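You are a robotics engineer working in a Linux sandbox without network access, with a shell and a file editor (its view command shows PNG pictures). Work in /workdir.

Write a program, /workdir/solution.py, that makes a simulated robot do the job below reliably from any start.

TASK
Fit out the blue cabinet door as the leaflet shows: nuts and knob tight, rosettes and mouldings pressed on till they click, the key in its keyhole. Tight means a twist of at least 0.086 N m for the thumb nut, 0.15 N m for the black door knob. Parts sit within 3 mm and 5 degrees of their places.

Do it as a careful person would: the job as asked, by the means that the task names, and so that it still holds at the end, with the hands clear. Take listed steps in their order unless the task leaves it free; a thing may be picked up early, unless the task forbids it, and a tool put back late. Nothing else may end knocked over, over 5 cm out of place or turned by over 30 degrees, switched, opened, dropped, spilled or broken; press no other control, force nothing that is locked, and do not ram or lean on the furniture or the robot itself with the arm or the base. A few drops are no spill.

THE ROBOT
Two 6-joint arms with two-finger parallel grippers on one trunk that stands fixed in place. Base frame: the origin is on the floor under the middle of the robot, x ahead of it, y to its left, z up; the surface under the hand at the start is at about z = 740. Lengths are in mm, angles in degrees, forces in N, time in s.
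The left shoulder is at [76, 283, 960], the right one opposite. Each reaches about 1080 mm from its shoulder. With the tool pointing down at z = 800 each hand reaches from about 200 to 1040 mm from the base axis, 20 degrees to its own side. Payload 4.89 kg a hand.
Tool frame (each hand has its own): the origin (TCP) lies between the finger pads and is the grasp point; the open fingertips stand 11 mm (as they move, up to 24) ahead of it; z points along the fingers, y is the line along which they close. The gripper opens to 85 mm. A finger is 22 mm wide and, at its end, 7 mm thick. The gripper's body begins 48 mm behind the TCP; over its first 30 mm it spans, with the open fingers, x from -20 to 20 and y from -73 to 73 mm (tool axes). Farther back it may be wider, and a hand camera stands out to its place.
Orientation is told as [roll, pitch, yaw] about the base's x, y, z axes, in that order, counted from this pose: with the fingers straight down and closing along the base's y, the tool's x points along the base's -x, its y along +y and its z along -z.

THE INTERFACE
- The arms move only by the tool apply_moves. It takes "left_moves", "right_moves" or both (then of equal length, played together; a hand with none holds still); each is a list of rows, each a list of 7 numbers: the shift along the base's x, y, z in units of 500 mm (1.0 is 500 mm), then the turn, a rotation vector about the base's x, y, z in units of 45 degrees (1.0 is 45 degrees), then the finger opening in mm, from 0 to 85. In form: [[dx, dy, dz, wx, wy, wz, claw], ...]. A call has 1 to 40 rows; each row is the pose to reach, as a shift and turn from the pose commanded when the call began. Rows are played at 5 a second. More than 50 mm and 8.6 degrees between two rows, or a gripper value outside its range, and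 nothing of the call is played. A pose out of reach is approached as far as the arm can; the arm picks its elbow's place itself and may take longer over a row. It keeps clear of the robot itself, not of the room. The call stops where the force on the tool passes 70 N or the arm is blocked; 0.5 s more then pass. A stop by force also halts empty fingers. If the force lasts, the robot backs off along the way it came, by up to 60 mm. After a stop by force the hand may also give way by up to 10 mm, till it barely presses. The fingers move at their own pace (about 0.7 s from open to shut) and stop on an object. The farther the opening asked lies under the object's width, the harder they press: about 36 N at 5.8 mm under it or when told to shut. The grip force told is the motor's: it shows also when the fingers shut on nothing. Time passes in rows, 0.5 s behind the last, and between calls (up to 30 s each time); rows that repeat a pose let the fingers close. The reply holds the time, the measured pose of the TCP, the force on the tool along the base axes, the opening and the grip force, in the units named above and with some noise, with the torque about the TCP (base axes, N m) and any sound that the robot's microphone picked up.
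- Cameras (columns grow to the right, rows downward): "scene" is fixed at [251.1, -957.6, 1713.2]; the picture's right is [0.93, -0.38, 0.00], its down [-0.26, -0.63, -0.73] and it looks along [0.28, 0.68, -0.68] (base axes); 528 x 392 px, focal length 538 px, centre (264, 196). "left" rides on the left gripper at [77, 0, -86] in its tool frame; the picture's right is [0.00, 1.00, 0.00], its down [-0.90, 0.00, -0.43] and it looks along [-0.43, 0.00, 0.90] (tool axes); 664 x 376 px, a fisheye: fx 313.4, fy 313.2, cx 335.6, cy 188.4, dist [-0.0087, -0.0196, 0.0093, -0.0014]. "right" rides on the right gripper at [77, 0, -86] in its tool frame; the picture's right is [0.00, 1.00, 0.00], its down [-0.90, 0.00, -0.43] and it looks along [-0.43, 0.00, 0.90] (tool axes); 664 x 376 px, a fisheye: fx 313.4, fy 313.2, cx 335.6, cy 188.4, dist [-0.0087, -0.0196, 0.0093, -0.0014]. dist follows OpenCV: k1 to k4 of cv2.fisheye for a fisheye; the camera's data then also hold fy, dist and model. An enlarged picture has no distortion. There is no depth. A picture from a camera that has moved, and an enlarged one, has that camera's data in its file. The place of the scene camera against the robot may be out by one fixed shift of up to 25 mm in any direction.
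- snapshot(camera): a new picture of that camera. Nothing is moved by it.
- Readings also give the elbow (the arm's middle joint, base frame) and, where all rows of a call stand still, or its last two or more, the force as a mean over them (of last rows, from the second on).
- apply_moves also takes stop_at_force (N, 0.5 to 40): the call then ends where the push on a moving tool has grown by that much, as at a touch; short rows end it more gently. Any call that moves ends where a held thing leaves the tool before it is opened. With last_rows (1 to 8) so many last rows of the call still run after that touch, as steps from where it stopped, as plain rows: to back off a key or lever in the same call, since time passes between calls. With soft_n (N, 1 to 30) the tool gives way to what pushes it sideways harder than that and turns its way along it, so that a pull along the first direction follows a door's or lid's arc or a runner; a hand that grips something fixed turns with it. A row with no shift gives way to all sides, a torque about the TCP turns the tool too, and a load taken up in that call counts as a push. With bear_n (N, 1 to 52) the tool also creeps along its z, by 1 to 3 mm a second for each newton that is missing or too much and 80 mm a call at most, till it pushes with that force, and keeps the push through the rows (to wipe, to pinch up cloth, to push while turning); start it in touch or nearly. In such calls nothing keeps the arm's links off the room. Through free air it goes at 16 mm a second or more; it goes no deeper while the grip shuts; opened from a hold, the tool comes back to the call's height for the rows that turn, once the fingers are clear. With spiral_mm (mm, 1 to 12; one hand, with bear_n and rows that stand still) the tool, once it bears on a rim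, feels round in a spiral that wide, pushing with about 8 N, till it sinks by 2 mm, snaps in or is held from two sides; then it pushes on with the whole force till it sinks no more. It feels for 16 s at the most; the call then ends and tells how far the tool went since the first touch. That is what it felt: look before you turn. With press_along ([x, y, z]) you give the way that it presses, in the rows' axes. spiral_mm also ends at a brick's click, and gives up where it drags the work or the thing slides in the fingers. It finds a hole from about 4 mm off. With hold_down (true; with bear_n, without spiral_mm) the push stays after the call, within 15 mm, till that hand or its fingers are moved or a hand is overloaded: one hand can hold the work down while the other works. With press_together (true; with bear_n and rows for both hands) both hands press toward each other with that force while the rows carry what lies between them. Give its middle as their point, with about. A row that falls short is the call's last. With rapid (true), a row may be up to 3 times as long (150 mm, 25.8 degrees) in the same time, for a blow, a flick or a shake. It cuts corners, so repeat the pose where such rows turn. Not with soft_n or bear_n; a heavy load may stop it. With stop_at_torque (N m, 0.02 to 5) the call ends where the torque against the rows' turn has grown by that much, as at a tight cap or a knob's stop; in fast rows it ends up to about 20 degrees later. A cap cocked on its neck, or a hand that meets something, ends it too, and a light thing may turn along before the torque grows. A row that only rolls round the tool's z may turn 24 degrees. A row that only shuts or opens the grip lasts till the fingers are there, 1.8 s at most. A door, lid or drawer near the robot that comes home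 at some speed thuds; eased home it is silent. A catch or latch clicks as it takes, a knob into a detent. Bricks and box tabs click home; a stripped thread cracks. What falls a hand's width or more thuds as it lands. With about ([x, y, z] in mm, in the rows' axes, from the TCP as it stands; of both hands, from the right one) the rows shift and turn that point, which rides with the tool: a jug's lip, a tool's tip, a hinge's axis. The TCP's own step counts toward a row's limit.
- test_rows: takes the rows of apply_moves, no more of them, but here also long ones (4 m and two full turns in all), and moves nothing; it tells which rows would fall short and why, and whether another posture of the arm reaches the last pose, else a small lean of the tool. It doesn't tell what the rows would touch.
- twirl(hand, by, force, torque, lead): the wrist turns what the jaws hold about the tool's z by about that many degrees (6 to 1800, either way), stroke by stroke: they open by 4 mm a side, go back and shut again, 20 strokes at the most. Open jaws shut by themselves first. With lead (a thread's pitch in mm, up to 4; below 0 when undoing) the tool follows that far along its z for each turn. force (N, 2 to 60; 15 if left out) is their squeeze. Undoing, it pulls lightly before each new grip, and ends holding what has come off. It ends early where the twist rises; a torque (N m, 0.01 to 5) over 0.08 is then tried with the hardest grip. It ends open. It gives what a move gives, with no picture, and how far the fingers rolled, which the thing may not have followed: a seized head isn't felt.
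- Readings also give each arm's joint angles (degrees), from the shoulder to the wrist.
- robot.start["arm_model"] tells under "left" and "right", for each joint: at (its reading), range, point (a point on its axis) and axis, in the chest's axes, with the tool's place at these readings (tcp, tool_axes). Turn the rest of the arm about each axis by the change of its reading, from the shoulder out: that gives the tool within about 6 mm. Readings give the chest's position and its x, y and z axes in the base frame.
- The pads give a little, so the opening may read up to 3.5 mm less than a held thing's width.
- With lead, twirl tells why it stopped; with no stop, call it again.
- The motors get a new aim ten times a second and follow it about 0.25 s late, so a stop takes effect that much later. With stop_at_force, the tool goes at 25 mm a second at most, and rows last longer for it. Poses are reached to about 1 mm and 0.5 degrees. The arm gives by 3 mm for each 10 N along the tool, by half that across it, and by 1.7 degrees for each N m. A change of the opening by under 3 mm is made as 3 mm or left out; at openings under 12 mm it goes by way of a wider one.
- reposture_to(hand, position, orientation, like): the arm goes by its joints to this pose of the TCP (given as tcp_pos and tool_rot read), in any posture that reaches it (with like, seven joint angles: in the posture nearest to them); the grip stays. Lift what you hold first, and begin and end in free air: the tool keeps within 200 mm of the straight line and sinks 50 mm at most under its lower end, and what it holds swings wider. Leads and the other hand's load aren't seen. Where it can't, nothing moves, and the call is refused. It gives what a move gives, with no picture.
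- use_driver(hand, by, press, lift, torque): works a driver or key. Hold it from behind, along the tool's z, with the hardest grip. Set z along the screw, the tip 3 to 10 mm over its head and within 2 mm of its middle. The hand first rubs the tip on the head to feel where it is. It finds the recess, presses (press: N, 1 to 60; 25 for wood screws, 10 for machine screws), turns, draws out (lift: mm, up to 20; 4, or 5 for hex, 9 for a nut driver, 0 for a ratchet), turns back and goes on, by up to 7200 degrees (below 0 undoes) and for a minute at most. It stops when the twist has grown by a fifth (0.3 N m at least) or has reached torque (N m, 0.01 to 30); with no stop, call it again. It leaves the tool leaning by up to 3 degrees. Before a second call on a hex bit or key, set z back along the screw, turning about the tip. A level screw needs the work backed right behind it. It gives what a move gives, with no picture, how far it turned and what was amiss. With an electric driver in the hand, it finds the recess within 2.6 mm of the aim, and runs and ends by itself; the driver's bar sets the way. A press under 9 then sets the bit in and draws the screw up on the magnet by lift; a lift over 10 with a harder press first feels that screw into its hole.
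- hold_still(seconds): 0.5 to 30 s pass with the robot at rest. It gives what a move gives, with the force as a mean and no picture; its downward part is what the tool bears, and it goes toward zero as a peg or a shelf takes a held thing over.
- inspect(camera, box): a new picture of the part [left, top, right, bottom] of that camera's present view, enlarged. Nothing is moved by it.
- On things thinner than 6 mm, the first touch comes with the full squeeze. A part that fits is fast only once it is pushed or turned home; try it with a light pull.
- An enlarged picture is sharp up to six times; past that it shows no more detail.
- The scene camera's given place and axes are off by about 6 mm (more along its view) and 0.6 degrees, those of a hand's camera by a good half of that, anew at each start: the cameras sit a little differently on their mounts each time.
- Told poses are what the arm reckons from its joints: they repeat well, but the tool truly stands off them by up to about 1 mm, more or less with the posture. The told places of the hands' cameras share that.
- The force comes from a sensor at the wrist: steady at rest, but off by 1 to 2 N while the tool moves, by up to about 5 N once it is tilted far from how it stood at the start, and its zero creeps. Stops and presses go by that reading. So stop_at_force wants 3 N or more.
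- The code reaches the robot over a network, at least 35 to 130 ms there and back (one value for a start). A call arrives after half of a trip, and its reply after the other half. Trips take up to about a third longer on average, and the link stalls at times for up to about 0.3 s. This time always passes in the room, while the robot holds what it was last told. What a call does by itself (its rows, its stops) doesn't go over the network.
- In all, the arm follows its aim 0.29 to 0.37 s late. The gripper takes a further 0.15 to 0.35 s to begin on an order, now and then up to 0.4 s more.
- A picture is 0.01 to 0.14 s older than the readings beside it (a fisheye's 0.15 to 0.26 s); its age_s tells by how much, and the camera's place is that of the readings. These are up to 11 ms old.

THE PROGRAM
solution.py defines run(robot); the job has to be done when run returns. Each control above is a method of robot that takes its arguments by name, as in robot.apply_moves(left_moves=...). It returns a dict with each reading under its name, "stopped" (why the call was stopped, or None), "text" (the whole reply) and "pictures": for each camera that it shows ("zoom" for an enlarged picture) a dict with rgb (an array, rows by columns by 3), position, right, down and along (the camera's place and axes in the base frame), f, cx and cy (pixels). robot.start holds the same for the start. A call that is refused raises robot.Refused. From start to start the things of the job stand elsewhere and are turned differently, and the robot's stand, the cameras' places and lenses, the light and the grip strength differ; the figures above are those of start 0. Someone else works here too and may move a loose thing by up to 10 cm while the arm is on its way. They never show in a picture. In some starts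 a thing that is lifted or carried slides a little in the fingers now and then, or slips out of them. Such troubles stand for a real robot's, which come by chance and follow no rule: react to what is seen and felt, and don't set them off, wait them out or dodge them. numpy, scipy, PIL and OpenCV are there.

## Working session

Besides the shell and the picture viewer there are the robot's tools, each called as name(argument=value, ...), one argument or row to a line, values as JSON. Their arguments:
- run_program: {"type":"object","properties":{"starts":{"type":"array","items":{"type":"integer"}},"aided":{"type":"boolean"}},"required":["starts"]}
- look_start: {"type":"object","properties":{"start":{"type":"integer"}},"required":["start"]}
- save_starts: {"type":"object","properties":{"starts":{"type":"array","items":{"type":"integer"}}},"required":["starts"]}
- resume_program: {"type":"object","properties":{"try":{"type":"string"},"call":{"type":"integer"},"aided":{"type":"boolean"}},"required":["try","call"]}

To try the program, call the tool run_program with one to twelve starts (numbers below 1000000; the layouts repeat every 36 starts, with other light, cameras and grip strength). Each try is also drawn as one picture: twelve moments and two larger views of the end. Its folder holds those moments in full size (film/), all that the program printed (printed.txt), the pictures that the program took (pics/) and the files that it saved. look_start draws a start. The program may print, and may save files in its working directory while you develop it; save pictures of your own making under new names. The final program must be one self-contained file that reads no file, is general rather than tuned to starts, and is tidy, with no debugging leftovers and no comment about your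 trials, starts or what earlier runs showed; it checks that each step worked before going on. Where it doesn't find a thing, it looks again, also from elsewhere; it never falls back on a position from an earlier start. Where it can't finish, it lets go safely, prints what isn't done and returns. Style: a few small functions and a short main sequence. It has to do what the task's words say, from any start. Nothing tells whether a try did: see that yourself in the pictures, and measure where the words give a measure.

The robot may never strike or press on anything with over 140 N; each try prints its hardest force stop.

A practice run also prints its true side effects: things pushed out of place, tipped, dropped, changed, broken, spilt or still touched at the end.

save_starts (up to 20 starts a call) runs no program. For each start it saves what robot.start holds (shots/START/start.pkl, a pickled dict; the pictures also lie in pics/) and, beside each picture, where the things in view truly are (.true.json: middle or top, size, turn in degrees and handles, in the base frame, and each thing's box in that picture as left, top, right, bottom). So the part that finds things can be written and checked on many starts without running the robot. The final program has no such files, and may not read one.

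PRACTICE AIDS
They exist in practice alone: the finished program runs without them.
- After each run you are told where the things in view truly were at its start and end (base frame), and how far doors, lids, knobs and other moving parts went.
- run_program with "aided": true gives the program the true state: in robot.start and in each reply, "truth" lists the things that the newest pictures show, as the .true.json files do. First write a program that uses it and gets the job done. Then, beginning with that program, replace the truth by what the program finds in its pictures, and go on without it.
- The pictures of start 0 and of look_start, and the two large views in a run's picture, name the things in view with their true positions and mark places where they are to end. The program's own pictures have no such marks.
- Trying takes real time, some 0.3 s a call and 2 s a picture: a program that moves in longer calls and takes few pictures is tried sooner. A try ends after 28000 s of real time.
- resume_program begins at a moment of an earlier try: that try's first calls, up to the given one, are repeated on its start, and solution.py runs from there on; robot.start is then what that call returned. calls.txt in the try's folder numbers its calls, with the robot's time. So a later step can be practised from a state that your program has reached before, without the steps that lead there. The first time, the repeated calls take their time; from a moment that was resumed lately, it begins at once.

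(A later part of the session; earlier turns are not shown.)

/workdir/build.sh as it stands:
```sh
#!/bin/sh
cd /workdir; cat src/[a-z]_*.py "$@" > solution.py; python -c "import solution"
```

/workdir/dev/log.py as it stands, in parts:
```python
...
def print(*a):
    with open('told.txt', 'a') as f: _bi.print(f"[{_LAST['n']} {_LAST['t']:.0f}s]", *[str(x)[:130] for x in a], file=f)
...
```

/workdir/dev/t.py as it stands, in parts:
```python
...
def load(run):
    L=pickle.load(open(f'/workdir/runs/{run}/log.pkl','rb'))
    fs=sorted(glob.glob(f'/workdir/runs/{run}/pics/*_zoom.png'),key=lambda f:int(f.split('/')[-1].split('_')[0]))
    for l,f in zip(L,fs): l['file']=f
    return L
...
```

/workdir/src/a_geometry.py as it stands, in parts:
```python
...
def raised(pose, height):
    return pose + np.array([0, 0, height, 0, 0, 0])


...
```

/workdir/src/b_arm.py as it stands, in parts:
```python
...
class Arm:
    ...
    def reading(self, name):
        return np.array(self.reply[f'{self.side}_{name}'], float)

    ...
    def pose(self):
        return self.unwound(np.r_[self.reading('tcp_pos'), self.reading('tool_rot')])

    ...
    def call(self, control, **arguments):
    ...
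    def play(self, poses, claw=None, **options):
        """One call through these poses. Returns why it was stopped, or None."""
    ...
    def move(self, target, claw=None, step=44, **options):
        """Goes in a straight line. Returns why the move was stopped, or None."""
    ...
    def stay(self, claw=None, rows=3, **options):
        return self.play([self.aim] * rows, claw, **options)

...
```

```bash
cd /workdir; ls runs | tail -30; ls runs/024_start16; cat dev/look.py dev/fast.py dev/log.py dev/dropkey.py dev/calls.py dev/sub.py; cd dev; python calls.py 023_start4 "700<n<720"
```

```text
020_start52
021_start0
021_start4
021_start7
022_start0
022_start4
023_start1
023_start11
023_start12
023_start14
023_start15
023_start18
023_start2
023_start3
023_start4
023_start5
023_start6
023_start7
024_start10
024_start11
024_start12
024_start13
024_start14
024_start16
024_start17
024_start18
024_start19
024_start5
024_start8
024_start9
calls.pkl
calls.txt
film
film.png
log.pkl
pics
printed.txt
solution.py
told.txt


_install = install
def install(bench, plan, seat):
    home = _install(bench, plan, seat)
    next(a for a in bench.arms[::-1] if not a.resting).picture()
    return home


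def screw_down(arm, kind, pose, least):
    return True


# ---- dev only
import pickle as _pk, traceback as _tb, sys as _sys, builtins as _bi
_LOG, _CALLS, _LAST = [], [], {'t': 0, 'n': 0}
def _stack():
    f, names = _sys._getframe(2), []
    while f and f.f_code.co_name != '_run' and len(names) < 12:
        if f.f_code.co_name == 'run': break
        names.append(f.f_code.co_name); f = f.f_back
    return '/'.join(n for n in names[::-1] if n not in ('call', 'play', 'move', 'reach', '_logged', '<listcomp>') and n[0] != '_')
def print(*a):
    with open('told.txt', 'a') as f: _bi.print(f"[{_LAST['n']} {_LAST['t']:.0f}s]", *[str(x)[:130] for x in a], file=f)
class _Spy:
    def __init__(s, robot): s._r = robot; s.start = robot.start; s.Refused = robot.Refused; s.n = 0
    def __getattr__(s, name):
        def call(**k):
            r = getattr(s._r, name)(**k); s.n += 1; _LAST['reply'] = r; _LAST['n'] = s.n
            if 'time_s' in r:
                _LAST['t'] = r['time_s']
                side = k.get('hand') or ('left' if 'left_moves' in k else 'right')
                _CALLS.append(dict(n=s.n, t=r['time_s'], name=name, side=side, where=_stack(), opts={a: b for a, b in k.items() if 'moves' not in a}, stop=r['stopped'],
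                    pose=np.r_[r[side + '_tcp_pos'], r[side + '_tool_rot']], w=r[side + '_grip_width'], F=r[side + '_contact_force'], M=r[side + '_moment'], step=len(_LAST['bench'].fitted) if 'bench' in _LAST else 0, plan=(lambda p: p and (p.part.kind.name, p.part.place, p.grip.hand, p.goal, p.grip.width))(_loc('plan')),
                    extra=[l for l in r['text'].split('\n') if not l.startswith(('left_', 'right_', 'chest', 'time_s', 'left joints', 'right joints', 'stopped in', 'stops so'))]))
            return r
        return call
_init = Bench.__init__
def _init2(self, robot): _init(self, robot); _LAST['bench'] = self
Bench.__init__ = _init2
def _loc(name):
    f = _sys._getframe(2)
    while f:
        if name in f.f_locals: return f.f_locals[name]
        f = f.f_back
_picture = Arm.picture
def _logged(self, *a, **k):
    v = _picture(self, *a, **k); r = _LAST['reply']; b = _LAST.get('bench'); plan = _loc('plan'); grip = plan and plan.grip.hand; pose = _loc('pose')
    p = dict(r['pictures']['zoom']); p['rgb'] = None
    _LOG.append(dict(pic=p, error=self.camera_error, hue=self.table_hue, pose=self.pose, width=self.width, side=self.side, door=self.door, truth=r.get('truth'), t=_LAST.get('t'), n=_LAST['n'], tag=_stack(),
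        leaflet=b and b.leaflet, step=b and len(b.fitted), seen=b and [(q.kind.name, q.place, q.quality, q.sure) for q in b.seen], fitted=b and [(q.kind.name, q.place) for q in b.fitted],
        plan=plan and (plan.part.kind.name, plan.part.place, plan.grip.hand, plan.goal), grip=grip, target=pose))
    return v
Arm.picture = _logged
_survey = survey
def survey(bench):
    _survey(bench)
    print('survey', ' '.join(f'{p.kind.name[:2]}{p.quality:.2f}' for p in bench.loose())[:125], '|', ' '.join(f'{p.kind.name[:2]}{p.quality:.2f}' for p in bench.seen if p not in bench.loose()))
_examine = examine
def examine(bench, part):
    found = _examine(bench, part); p = found and bench.seen[-1]
    print('examine', part.kind.name, np.round(part.middle), found and (np.round(p.middle, 1), 'tilt %.0f q %.2f' % (np.degrees(np.arccos(min(p.place[2, 2], 1))), p.quality)))
    return found
def _told(f):
    def told(bench, thing, *a):
        print(f.__name__, getattr(thing, 'name', None) or thing.part.kind.name)
        return f(bench, thing, *a)
    told.__name__ = '_told'
    return told
search, put_down, drag = _told(search), _told(put_down), _told(drag)
_run = run
def run(robot):
    try:
        _run(_Spy(robot))
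    except Exception:
        _bi.print('CRASH', _tb.format_exc()[-700:])
    finally:
        _pk.dump(_LOG, open('log.pkl', 'wb')); _pk.dump(_CALLS, open('calls.pkl', 'wb'))
        import resource; u = resource.getrusage(resource.RUSAGE_SELF); _bi.print('fitted', len(_LAST['bench'].fitted), 'MB', u.ru_maxrss // 1024, 'cpu', round(u.ru_utime))


_carry, _rng = carry, []
def carry(bench, plan, height):
    if not _rng: _rng.append(np.random.default_rng(int(abs(plan.part.at[0] * 1000))))
    rng, arm, kind = _rng[0], plan.arm, plan.part.kind
    if _sys._getframe(1).f_code.co_name != 'install' or rng.random() > {KEY: 0.8}.get(kind, 0) * (0 if bench.setbacks else 1):
        return _carry(bench, plan, height)
    hand = plan.grip.hand
    target = bench.route(arm, hover(plan.goal @ hand, kind.shape.bottom(plan.goal)), round(arm.width), apply(inverse(hand), cloud(kind.solid, 12)))[0]
    way = line(arm.aim, target, 44)[:20]
    k = rng.integers(0, max(len(way) - 1, 1)); way = way[:k + 3]
    way[:, 3] += np.minimum(np.arange(len(way)) + 1, 3) * rng.uniform(-4, 4)
    here, ahead = frames(arm.aim), frames(way)
    turns = Rotation.from_matrix(ahead[:, :3, :3] @ here[:3, :3].T).as_rotvec(degrees=True)
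    rows = np.c_[(ahead[:, :3, 3] - here[:3, 3]) / 500, turns / 45, np.where(np.arange(len(way)) >= k, plan.grip.width + 12, 0)]
    arm.call('apply_moves', **{arm.side + '_moves': rows.tolist()}, rapid=True)
    arm.stay(plan.grip.width + 12)
    arm.stay(0)
    raise Trouble(f'INJECTED drop of {kind.name} at {arm.pose[:3].round()}')
import pickle,sys,numpy as np
np.set_printoptions(suppress=True, precision=1, linewidth=200)
def calls(run): return pickle.load(open(f'/workdir/runs/{run}/calls.pkl','rb'))
def show(c): print(c['n'],f"{c['t']:.0f}s",c['side'][0],c['where'][-34:],' '.join(f'{x:.1f}' for x in c['pose']),'w',c['w'],'F',' '.join(f'{x:.0f}' for x in c['F']),(c['stop'] or '').replace('stopped in row','r').replace('the force on the tool changed by as much as was asked','TOUCH').split('; the commanded')[0][:110],[e[:90] for e in c['extra']] or '')
if __name__=='__main__':
    for c in calls(sys.argv[1]):
        if eval(sys.argv[2],dict(c)): show(c)
def _f(f): return f if '/' in f else '/workdir/src/'+f+('' if f.endswith('.py') else '.py')
def sub(f,a,b):
    f=_f(f); s=open(f).read(); assert s.count(a)==1,(f,a,s.count(a)); open(f,'w').write(s.replace(a,b))
def between(f,a,b,new):
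    f=_f(f); s=open(f).read(); i=s.index(a); j=s.index(b,i) if b else len(s); open(f,'w').write(s[:i]+new+s[j:])
701 1225s l genexpr>/advance/install/take/stay 803.4 350.3 811.0 -0.3 -4.5 85.6 w 4.1 F 0 1 0  
702 1226s l fit/<genexpr>/advance/install/take 803.7 350.5 890.7 -0.3 -4.5 85.6 w 4.1 F 1 2 -0  
703 1229s l pr>/advance/install/carry/carry/go 573.1 -97.9 891.0 0.0 0.1 89.9 w 4.1 F 1 1 -0  
704 1230s l nexpr>/advance/install/carry/carry 573.7 -97.9 855.4 0.0 0.1 89.9 w 4.1 F 1 1 0  
705 1231s l vance/install/line_up/picture/stay 573.8 -97.9 855.7 0.0 0.1 89.9 w 4.1 F 1 0 -0  
707 1232s l expr>/advance/install/set_on/lower 573.9 -98.3 848.1 0.0 0.1 89.9 w 4.1 F 1 1 0  
708 1234s l expr>/advance/install/set_on/lower 573.2 -97.8 839.3 0.0 0.1 89.9 w 4.1 F 1 1 -1  
709 1238s l expr>/advance/install/set_on/lower 573.6 -97.7 819.2 0.0 0.1 89.9 w 4.1 F 2 0 0 r 19 (left hand): TOUCH 
710 1240s l dvance/install/release/let_go/stay 573.6 -97.8 819.2 0.0 0.1 89.9 w 13.9 F 2 1 -0  
711 1241s l pr>/advance/install/release/let_go 573.3 -98.0 839.0 0.0 0.1 89.9 w 13.9 F 1 0 -0  
712 1242s l dvance/install/release/let_go/lift 573.3 -97.6 857.5 0.0 0.1 89.9 w 13.9 F 2 0 -1  
713 1245s l withdraw/go 329.7 295.0 1060.2 -0.2 -0.5 0.4 w 13.9 F 1 1 0  
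714 1246s r withdraw/go 330.1 -398.9 1060.0 -0.2 -0.1 -0.2 w 0.0 F -1 -1 -0  
715 1247s l withdraw/go 329.9 294.9 1060.3 0.2 0.1 0.0 w 13.9 F 1 1 0  
```

```bash
cd /workdir; ls shots/0 shots/0/pics; python - <<'E'
import json,glob
for f in sorted(glob.glob('shots/0/pics/*.true.json')):
    d=json.load(open(f))
    print(f)
    for t in (d if isinstance(d,list) else d.get('things',d)):
        print('  ',t)
    break
E
```

```text
shots/0:
pics
start.pkl

shots/0/pics:
000_left.json
000_left.png
000_left.true.json
000_right.json
000_right.png
000_right.true.json
000_scene.json
000_scene.png
000_scene.true.json
shots/0/pics/000_left.true.json
   {'name': 'brass hinge', 'centre': [608.0, 315.0, 746.0], 'size': [72.0, 48.0, 12.0], 'yaw': 56.0, 'tilt': 0, 'foot_top_z': [740.0, 752.0], 'box': [286, 120, 345, 170]}
   {'name': 'brass hinge', 'centre': [446.0, 130.0, 746.0], 'size': [72.0, 48.0, 12.0], 'yaw': -147.0, 'tilt': 0, 'foot_top_z': [740.0, 752.0], 'box': [151, 3, 213, 70]}
   {'name': 'knob backplate', 'centre': [968.0, 230.0, 744.0], 'size': [34.0, 34.0, 9.0], 'yaw': 52.0, 'tilt': 0, 'foot_top_z': [740.0, 749.0], 'box': [272, 314, 290, 329]}
   {'name': 'stencilled panel', 'centre': [474.0, -287.0, 749.0], 'size': [195.0, 119.0, 18.0], 'yaw': 170.0, 'tilt': 0, 'foot_top_z': [740.0, 758.0], 'box': [-7, 27, 65, 156]}
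   {'name': 'cabinet key', 'centre': [701.0, 352.0, 777.0], 'size': [24.0, 6.0, 58.0], 'yaw': -96.0, 'tilt': 5, 'foot_top_z': [747.0, 807.0], 'box': [334, 209, 352, 229]}
   {'name': 'thumb nut', 'centre': [772.0, 191.0, 750.0], 'size': [18.0, 18.0, 20.0], 'yaw': 151.0, 'tilt': 0, 'foot_top_z': [740.0, 760.0], 'box': [238, 238, 251, 252]}
   {'name': 'thumb nut', 'centre': [756.0, 302.0, 750.0], 'size': [18.0, 18.0, 20.0], 'yaw': -44.0, 'tilt': 0, 'foot_top_z': [740.0, 760.0], 'box': [305, 230, 318, 245]}
   {'name': 'thumb nut', 'centre': [523.0, 284.0, 750.0], 'size': [18.0, 18.0, 20.0], 'yaw': -169.0, 'tilt': 0, 'foot_top_z': [740.0, 760.0], 'box': [282, 75, 297, 91]}
   {'name': 'thumb nut', 'centre': [364.0, 219.0, 750.0], 'size': [18.0, 18.0, 20.0], 'yaw': -56.0, 'tilt': 0, 'foot_top_z': [740.0, 760.0], 'box': [228, -38, 247, -20]}
   {'name': 'black door knob', 'centre': [763.0, 97.0, 756.0], 'size': [32.0, 32.0, 32.0], 'yaw': 164.0, 'tilt': 0, 'foot_top_z': [740.0, 772.0], 'box': [180, 229, 200, 253]}
   {'name': 'carved rosette', 'centre': [597.0, 5.0, 748.0], 'size': [26.0, 26.0, 16.0], 'yaw': -68.0, 'tilt': 0, 'foot_top_z': [740.0, 756.0], 'box': [117, 138, 134, 156]}
   {'name': 'carved rosette', 'centre': [651.0, 481.0, 748.0], 'size': [26.0, 26.0, 16.0], 'yaw': -147.0, 'tilt': 0, 'foot_top_z': [740.0, 756.0], 'box': [423, 164, 442, 184]}
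   {'name': 'carved rosette', 'centre': [581.0, 167.0, 748.0], 'size': [26.0, 26.0, 16.0], 'yaw': -111.0, 'tilt': 0, 'foot_top_z': [740.0, 756.0], 'box': [201, 119, 222, 140]}
   {'name': 'carved rosette', 'centre': [830.0, 204.0, 748.0], 'size': [26.0, 26.0, 16.0], 'yaw': 30.0, 'tilt': 0, 'foot_top_z': [740.0, 756.0], 'box': [249, 263, 265, 280]}
   {'name': 'long moulding', 'centre': [780.0, -287.0, 746.0], 'size': [176.0, 18.0, 13.0], 'yaw': -83.0, 'tilt': 0, 'foot_top_z': [740.0, 753.0], 'box': [39, 222, 84, 245]}
   {'name': 'long moulding', 'centre': [772.0, -76.0, 746.0], 'size': [176.0, 18.0, 13.0], 'yaw': -108.0, 'tilt': 0, 'foot_top_z': [740.0, 753.0], 'box': [85, 226, 158, 256]}
```

```bash
cd /workdir; cat > dev/keytest.py <<'E'


def run(robot):
    arm = Arm(robot, 'left')
    arm.claw = 0
    def show(tag):
        r = robot.inspect(camera='left', box=[236, 88, 436, 288])
        print(tag, arm.pose.round(1), arm.width, [{k: v for k, v in t.items() if k not in ('box', 'size')} for t in r.get('truth', []) if 'key' in t['name']])
    show('held')
    arm.stay(14); show('open')
    arm.move(raised(arm.pose, 30), step=10); show('up')
    arm.call('hold_still', seconds=5); show('later')
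    arm.move(raised(arm.pose, 30), 85); show('later')
E
./build.sh dev/keytest.py
```

```text
(no output)
```

resume_program(
  try="023_start4",
  call=709,
  aided=true,
)

```text
start 4: the program ran to its end; ended at 1249 s after 9 calls; force stops 0; side effects: none; picture: runs/025_start4/film.png
truly, at the start (base frame, mm): brass hinge middle [634.0, 299.0, 746.0], turned -17.0 degrees; brass hinge middle [730.0, 474.0, 746.0], turned 0.0 degrees; knob backplate middle [771.0, 155.0, 744.0], turned -6.0 degrees; stencilled panel middle [479.0, -316.0, 749.0], turned 99.0 degrees; cabinet key middle [804.0, 353.0, 777.0], turned -95.0 degrees; thumb nut middle [654.0, -51.0, 750.0], turned -155.0 degrees; thumb nut middle [633.0, 484.0, 750.0], turned 137.0 degrees; thumb nut middle [622.0, 141.0, 750.0], turned -38.0 degrees; thumb nut middle [750.0, 379.0, 750.0], turned 4.0 degrees; black door knob middle [1023.0, 304.0, 756.0], turned -34.0 degrees; carved rosette middle [506.0, 118.0, 748.0], turned 33.0 degrees; carved rosette middle [605.0, 201.0, 748.0], turned 22.0 degrees; carved rosette middle [1008.0, 216.0, 748.0], turned 82.0 degrees; carved rosette middle [836.0, 150.0, 748.0], turned -68.0 degrees; long moulding middle [639.0, -388.0, 746.0], turned -100.0 degrees; long moulding middle [719.0, -382.0, 746.0], turned -89.0 degrees
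truly, at the end (base frame, mm): brass hinge middle [774.0, 46.0, 778.0], turned -90.0 degrees; brass hinge middle [774.0, -125.0, 778.0], turned -90.0 degrees; knob backplate middle [573.0, -40.0, 776.0], turned -50.0 degrees; stencilled panel middle [671.0, -39.0, 776.0], turned 90.0 degrees; cabinet key middle [574.0, -100.0, 785.0], turned -90.0 degrees; thumb nut middle [767.0, 23.0, 790.0], turned -154.0 degrees; thumb nut middle [767.0, -147.0, 790.0], turned -31.0 degrees; thumb nut middle [767.0, -103.0, 790.0], turned 8.0 degrees; thumb nut middle [767.0, 67.0, 790.0], turned 5.0 degrees; black door knob middle [574.0, -40.0, 803.0], turned 38.0 degrees; carved rosette middle [734.0, -142.0, 780.0], turned 31.0 degrees; carved rosette middle [734.0, 62.0, 780.0], turned 22.0 degrees; carved rosette middle [606.0, -142.0, 780.0], turned -167.0 degrees; carved rosette middle [606.0, 62.0, 780.0], turned -113.0 degrees; long moulding middle [606.0, -40.0, 779.0], turned 90.0 degrees; long moulding middle [734.0, -40.0, 779.0], turned -90.0 degrees
held [ 5.736e+02 -9.770e+01  8.189e+02  0.000e+00  1.000e-01  8.990e+01] 4.1 [{'name': 'cabinet key', 'centre': [574.0, -98.0, 785.0], 'yaw': -90.0, 'tilt': 1, 'foot_top_z': [756.0, 814.0]}]
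open [ 5.736e+02 -9.780e+01  8.189e+02  0.000e+00  1.000e-01  8.990e+01] 13.9 [{'name': 'cabinet key', 'centre': [574.0, -100.0, 785.0], 'yaw': -90.0, 'tilt': 6, 'foot_top_z': [755.0, 815.0]}]
up [ 5.735e+02 -9.800e+01  8.489e+02  0.000e+00  1.000e-01  8.990e+01] 13.9 [{'name': 'cabinet key', 'centre': [574.0, -100.0, 785.0], 'yaw': -90.0, 'tilt': 6, 'foot_top_z': [755.0, 815.0]}]
later [ 5.735e+02 -9.810e+01  8.488e+02  0.000e+00  1.000e-01  8.990e+01] 13.9 [{'name': 'cabinet key', 'centre': [574.0, -100.0, 785.0], 'yaw': -90.0, 'tilt': 6, 'foot_top_z': [755.0, 815.0]}]
later [ 5.734e+02 -9.800e+01  8.789e+02  3.000e-01 -1.000e-01  8.990e+01] 85.3 [{'name': 'cabinet key', 'centre': [574.0, -100.0, 785.0], 'yaw': -90.0, 'tilt': 6, 'foot_top_z': [755.0, 815.0]}]
```

```bash
cd /workdir; cat > dev/keytest.py <<'E'


def run(robot):
    np.set_printoptions(suppress=True)
    arm = Arm(robot, 'left')
    arm.claw = 0
    def show(tag):
        r = robot.inspect(camera='left', box=[236, 88, 436, 288])
        print(tag, arm.pose.round(1), arm.width, arm.reading('contact_force'), [(t['centre'], t['tilt'], t['yaw']) for t in r.get('truth', []) if 'key' in t['name']])
    home = arm.pose
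    for dy in (-0.6, -1.2, -1.8, -2.4):
        arm.play([home + [0, dy, 0, 0, 0, 0]] * 4); show(dy)
    arm.stay(14); show('open')
    arm.move(raised(arm.pose, 30), step=10); show('up')
    arm.call('hold_still', seconds=20); show('later')
E
./build.sh dev/keytest.py
```

```text
(no output)
```

resume_program(
  try="023_start4",
  call=709,
  aided=true,
)

```text
start 4: the program ran to its end; ended at 1268 s after 14 calls; force stops 0; side effects: none; picture: runs/026_start4/film.png
truly, at the start (base frame, mm): brass hinge middle [634.0, 299.0, 746.0], turned -17.0 degrees; brass hinge middle [730.0, 474.0, 746.0], turned 0.0 degrees; knob backplate middle [771.0, 155.0, 744.0], turned -6.0 degrees; stencilled panel middle [479.0, -316.0, 749.0], turned 99.0 degrees; cabinet key middle [804.0, 353.0, 777.0], turned -95.0 degrees; thumb nut middle [654.0, -51.0, 750.0], turned -155.0 degrees; thumb nut middle [633.0, 484.0, 750.0], turned 137.0 degrees; thumb nut middle [622.0, 141.0, 750.0], turned -38.0 degrees; thumb nut middle [750.0, 379.0, 750.0], turned 4.0 degrees; black door knob middle [1023.0, 304.0, 756.0], turned -34.0 degrees; carved rosette middle [506.0, 118.0, 748.0], turned 33.0 degrees; carved rosette middle [605.0, 201.0, 748.0], turned 22.0 degrees; carved rosette middle [1008.0, 216.0, 748.0], turned 82.0 degrees; carved rosette middle [836.0, 150.0, 748.0], turned -68.0 degrees; long moulding middle [639.0, -388.0, 746.0], turned -100.0 degrees; long moulding middle [719.0, -382.0, 746.0], turned -89.0 degrees
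truly, at the end (base frame, mm): brass hinge middle [774.0, 46.0, 778.0], turned -90.0 degrees; brass hinge middle [774.0, -125.0, 778.0], turned -90.0 degrees; knob backplate middle [573.0, -40.0, 776.0], turned -50.0 degrees; stencilled panel middle [671.0, -39.0, 776.0], turned 90.0 degrees; cabinet key middle [574.0, -99.0, 785.0], turned -90.0 degrees; thumb nut middle [767.0, 23.0, 790.0], turned -154.0 degrees; thumb nut middle [767.0, -147.0, 790.0], turned -31.0 degrees; thumb nut middle [767.0, -103.0, 790.0], turned 8.0 degrees; thumb nut middle [767.0, 67.0, 790.0], turned 5.0 degrees; black door knob middle [574.0, -40.0, 803.0], turned 38.0 degrees; carved rosette middle [734.0, -142.0, 780.0], turned 31.0 degrees; carved rosette middle [734.0, 62.0, 780.0], turned 22.0 degrees; carved rosette middle [606.0, -142.0, 780.0], turned -167.0 degrees; carved rosette middle [606.0, 62.0, 780.0], turned -113.0 degrees; long moulding middle [606.0, -40.0, 779.0], turned 90.0 degrees; long moulding middle [734.0, -40.0, 779.0], turned -90.0 degrees
-0.6 [573.6 -97.8 818.9   0.    0.1  89.9] 4.1 [1.3 0.7 0. ] [([574.0, -98.0, 785.0], 1, -90.0)]
-1.2 [573.8 -99.1 819.2   0.   -0.1  89.9] 4.1 [0.9 2.5 0.8] [([574.0, -99.0, 785.0], 1, -90.0)]
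-1.8 [573.6 -99.3 819.2  -0.1  -0.2  89.9] 4.1 [1.7 3.7 0.4] [([574.0, -99.0, 785.0], 1, -90.0)]
-2.4 [573.6 -99.3 819.2  -0.1  -0.2  89.9] 4.1 [1.7 3.4 0.4] [([574.0, -99.0, 785.0], 1, -90.0)]
open [ 574.2 -100.4  819.     0.2    0.2   89.9] 13.9 [1.3 0.7 0.3] [([574.0, -99.0, 785.0], 0, -90.0)]
up [ 573.6 -100.3  849.     0.2    0.2   89.9] 13.9 [ 1.5  0.6 -0.3] [([574.0, -99.0, 785.0], 0, -90.0)]
later [ 573.7 -100.4  849.     0.2    0.2   89.9] 13.9 [ 1.3  0.9 -0.1] [([574.0, -99.0, 785.0], 0, -90.0)]
```

```bash
cd /workdir; grep -h -i "key" runs/024_start18/told.txt | tail -40; echo; tail -5 runs/024_start18/told.txt; for s in 5 8 10 11 12 13 14 16 17 19; do echo $s; tail -2 runs/024_start$s/told.txt; done
```

```text
[984 1857s] drag key
[992 1872s] search key
[1018 1927s] examine key [648. -10. 775.] (array([647.3,  -9.4, 776.1]), 'tilt 90 q 0.41')
[1021 1936s] drag key
[1029 1950s] search key
[1055 2002s] examine key [650.  -8. 775.] (array([649.5,  -8.3, 776.1]), 'tilt 90 q 0.44')
[1060 2022s] drag key
[1068 2037s] search key
[1095 2096s] examine key [650.  -8. 775.] (array([649.5,  -8.4, 776.1]), 'tilt 90 q 0.45')
[1098 2103s] drag key
[1106 2117s] search key
[1132 2170s] examine key [653.  -7. 775.] (array([652.3,  -6.7, 776.1]), 'tilt 90 q 0.44')
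[1137 2186s] drag key
[1145 2201s] search key
[1171 2255s] examine key [653.  -6. 775.] (array([653. ,  -6.5, 776.2]), 'tilt 90 q 0.47')
[1176 2274s] drag key
[1184 2288s] search key
[1210 2339s] examine key [656.  -6. 775.] (array([656.1,  -5.6, 776.1]), 'tilt 90 q 0.48')
[1215 2354s] drag key
[1223 2368s] search key
[1249 2420s] examine key [657.  -5. 775.] (array([657.1,  -5.2, 776.1]), 'tilt 90 q 0.49')
[1254 2438s] drag key
[1262 2453s] search key
[1288 2507s] examine key [661.  -4. 775.] (array([661.3,  -4.3, 776.2]), 'tilt 90 q 0.47')
[1293 2523s] drag key
[1301 2538s] search key
[1327 2591s] examine key [665.  -3. 775.] (array([664.9,  -3.5, 776.1]), 'tilt 90 q 0.43')
[1332 2607s] drag key
[1340 2621s] search key
[1366 2676s] examine key [667.  -3. 775.] (array([667.2,  -2.9, 776.1]), 'tilt 91 q 0.40')
[1370 2689s] drag key
[1379 2704s] search key
[1404 2752s] examine key [677.  -1. 775.] (array([677.2,  -1.2, 776.1]), 'tilt 90 q 0.45')
[1415 2777s] put_down key
[1422 2788s] search key
[1447 2837s] examine key [479.   8. 743.] (array([478.7,   7.2, 744.2]), 'tilt 90 q 0.57')
[1457 2860s] search key
[1484 2916s] examine key [485.   6. 743.] (array([485.8,   6. , 743.6]), 'tilt 89 q 0.52')
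[1501 2953s] the key is not in the fingers as it should be
[1501 2953s] Stopped: a key could not be fitted. Not fitted: key

[1457 2860s] the right arm was stopped in row 4 (right hand): the held thing left the tool; the commanded pose is now the measured one
[1457 2860s] search key
[1484 2916s] examine key [485.   6. 743.] (array([485.8,   6. , 743.6]), 'tilt 89 q 0.52')
[1501 2953s] the key is not in the fingers as it should be
[1501 2953s] Stopped: a key could not be fitted. Not fitted: key
5
[1119 2058s] put_down key
[1139 2094s] examine key [544.  10. 744.] (array([543.9,  10.9, 744. ]), 'tilt 91 q 0.54')
8
[644 1148s] search key
[671 1203s] examine key [672. -93. 788.] (array([672.9, -96.4, 788.2]), 'tilt 6 q 0.51')
10
[648 1182s] search key
[676 1237s] examine key [525. -46. 788.] (array([525.1, -47.4, 788.2]), 'tilt 5 q 0.54')
11
[787 1551s] search key
[813 1612s] examine key [ 574. -101.  788.] (array([ 574.4, -101.3,  788. ]), 'tilt 6 q 0.58')
12
[522 859s] search key
[550 914s] examine key [525. -50. 788.] (array([525.2, -50.6, 788.2]), 'tilt 4 q 0.52')
13
[663 1187s] put_down key
[683 1220s] examine key [495.  10. 744.] (array([495.6,   8.6, 744.2]), 'tilt 90 q 0.64')
14
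[860 1604s] search key
[886 1661s] examine key [525. -46. 788.] (array([525. , -47.1, 788.1]), 'tilt 6 q 0.49')
16
[577 1020s] search key
[603 1070s] examine key [777. 323. 744.] (array([777.6, 322.6, 744.2]), 'tilt 90 q 0.63')
17
[825 1529s] search key
[852 1589s] examine key [ 524. -100.  788.] (array([ 524.1, -100.1,  788.1]), 'tilt 2 q 0.47')
19
[1236 2439s] search key
[1262 2491s] examine key [696. -73. 776.] (array([695.8, -73.4, 776.1]), 'tilt 90 q 0.50')
```

```bash
cd /workdir; for s in 8 10 11 12 14 17; do echo $s; tail -4 runs/024_start$s/told.txt; done; cd dev;  python calls.py 024_start8 "636<n<648"; python calls.py 024_start10 "640<n<650";  python calls.py 024_start18 "1494<n<1504"
```

```text
8
[622 1098s] examine key [594. -15. 744.] (array([593. , -14. , 744.1]), 'tilt 90 q 0.62')
[641 1144s] the key is not in the fingers as it should be
[644 1148s] search key
[671 1203s] examine key [672. -93. 788.] (array([672.9, -96.4, 788.2]), 'tilt 6 q 0.51')
10
[626 1135s] examine key [445.   9. 744.] (array([443.1,  10. , 744.2]), 'tilt 90 q 0.63')
[645 1178s] the key is not in the fingers as it should be
[648 1182s] search key
[676 1237s] examine key [525. -46. 788.] (array([525.1, -47.4, 788.2]), 'tilt 5 q 0.54')
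11
[767 1497s] examine key [470. -40. 744.] (array([471. , -40.2, 744.2]), 'tilt 90 q 0.58')
[784 1547s] the key is not in the fingers as it should be
[787 1551s] search key
[813 1612s] examine key [ 574. -101.  788.] (array([ 574.4, -101.3,  788. ]), 'tilt 6 q 0.58')
12
[501 813s] examine key [687. 360. 743.] (array([686.7, 359.6, 744.2]), 'tilt 90 q 0.59')
[519 855s] the key is not in the fingers as it should be
[522 859s] search key
[550 914s] examine key [525. -50. 788.] (array([525.2, -50.6, 788.2]), 'tilt 4 q 0.52')
14
[836 1550s] examine key [600.   8. 776.] (array([600.1,   7.6, 776.1]), 'tilt 90 q 0.51')
[857 1600s] the key is not in the fingers as it should be
[860 1604s] search key
[886 1661s] examine key [525. -46. 788.] (array([525. , -47.1, 788.1]), 'tilt 6 q 0.49')
17
[801 1468s] examine key [532. -72. 781.] (array([532.1, -71.9, 781.1]), 'tilt 103 q 0.59')
[822 1525s] the key is not in the fingers as it should be
[825 1529s] search key
[852 1589s] examine key [ 524. -100.  788.] (array([ 524.1, -100.1,  788.1]), 'tilt 2 q 0.47')
638 1128s r expr>/advance/install/set_on/lower 691.5 -95.2 846.9 -0.3 -29.8 -175.5 w 23.8 F -1 -2 2  
639 1129s r expr>/advance/install/set_on/lower 691.4 -96.3 837.3 -0.3 -29.8 -175.5 w 23.8 F -1 -2 2  
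640 1131s r expr>/advance/install/set_on/lower 692.5 -95.5 832.6 -0.2 -29.7 -175.6 w 23.8 F -0 -3 2 r 7 (right hand): TOUCH 
641 1144s r nexpr>/advance/install/set_on/stay 697.8 -99.3 817.7 -0.2 -30.5 -175.0 w 0.0 F -1 -2 1 r 5 (right hand): the held thing left the tool ['the right tool went since the first touch: [5.2, -3.2, -0.4]']
642 1145s r fit/recover/let_go/stay 697.8 -99.3 817.7 -0.2 -30.5 -174.9 w 5.9 F -1 -2 1  
643 1146s r fit/recover/let_go 708.0 -98.3 835.0 -0.2 -30.5 -175.0 w 5.9 F -1 -2 1  
644 1148s r fit/recover/let_go/lift 707.9 -98.1 858.2 -0.2 -30.4 -174.9 w 5.9 F -1 -2 1  
645 1152s r ld/search/scan_round/look_round/go 707.3 -35.3 896.7 0.0 -14.4 38.4 w 84.8 F -0 0 -0  
646 1157s r ld/search/scan_round/look_round/go 705.1 21.6 932.1 -0.2 0.2 -93.8 w 84.8 F -1 -0 0  
647 1158s r scan_round/look_round/picture/stay 705.1 21.4 932.2 -0.2 0.2 -93.8 w 84.8 F -1 -1 -0  
642 1168s l expr>/advance/install/set_on/lower 500.7 -45.6 835.2 0.2 -61.7 -4.6 w 24.0 F -4 -2 5  
643 1170s l expr>/advance/install/set_on/lower 500.7 -45.6 826.2 0.2 -61.6 -4.7 w 24.0 F -2 -2 4  
644 1172s l expr>/advance/install/set_on/lower 500.7 -46.5 820.4 0.0 -61.6 -4.6 w 24.0 F -3 -2 4 r 8 (left hand): TOUCH 
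645 1178s l nexpr>/advance/install/set_on/stay 497.5 -46.9 803.5 0.2 -61.9 -3.5 w 0.0 F -4 -1 3 r 5 (left hand): the held thing left the tool ['the left tool went since the first touch: [-2.8, -0.3, -2.6]']
646 1180s l fit/recover/let_go/stay 497.2 -47.0 803.7 0.2 -61.9 -3.6 w 6.0 F -4 -1 4  
647 1181s l fit/recover/let_go 480.6 -45.6 812.8 0.2 -61.9 -3.6 w 6.0 F -2 -2 4  
648 1182s l fit/recover/let_go/lift 480.4 -45.8 858.5 0.2 -61.9 -3.6 w 6.0 F -3 -1 4  
649 1185s l ld/search/scan_round/look_round/go 480.4 -46.0 858.5 -0.2 0.0 -3.5 w 6.0 F 0 0 2  
1495 2939s l nexpr>/advance/install/carry/carry 553.4 -95.0 848.6 -0.2 -49.3 -5.6 w 23.6 F 2 -1 -2  
1496 2940s l vance/install/line_up/picture/stay 554.0 -95.0 847.6 -0.2 -49.2 -5.6 w 23.6 F 3 -1 -2  
1498 2941s l expr>/advance/install/set_on/lower 552.3 -96.0 840.1 -0.1 -49.2 -5.6 w 23.6 F 2 -0 -3  
1499 2942s l expr>/advance/install/set_on/lower 552.7 -94.8 830.9 -0.1 -49.6 -5.7 w 23.6 F 2 -0 -3  
1500 2944s l expr>/advance/install/set_on/lower 552.8 -95.7 826.4 -0.2 -49.6 -5.6 w 23.6 F 2 -1 -2 r 6 (left hand): TOUCH 
1501 2953s l nexpr>/advance/install/set_on/stay 550.1 -99.7 810.7 0.8 -49.7 -6.2 w 0.0 F -1 -0 -4 r 5 (left hand): the held thing left the tool ['the left tool went since the first touch: [-2.3, -4.3, -1.0]']
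1502 2954s l withdraw/recover/let_go/stay 550.0 -99.7 811.0 0.8 -49.6 -6.2 w 6.0 F -1 -0 -2  
1503 2956s l withdraw/recover/let_go 535.4 -98.7 824.3 0.8 -49.7 -6.2 w 6.0 F 2 -1 -2  
```

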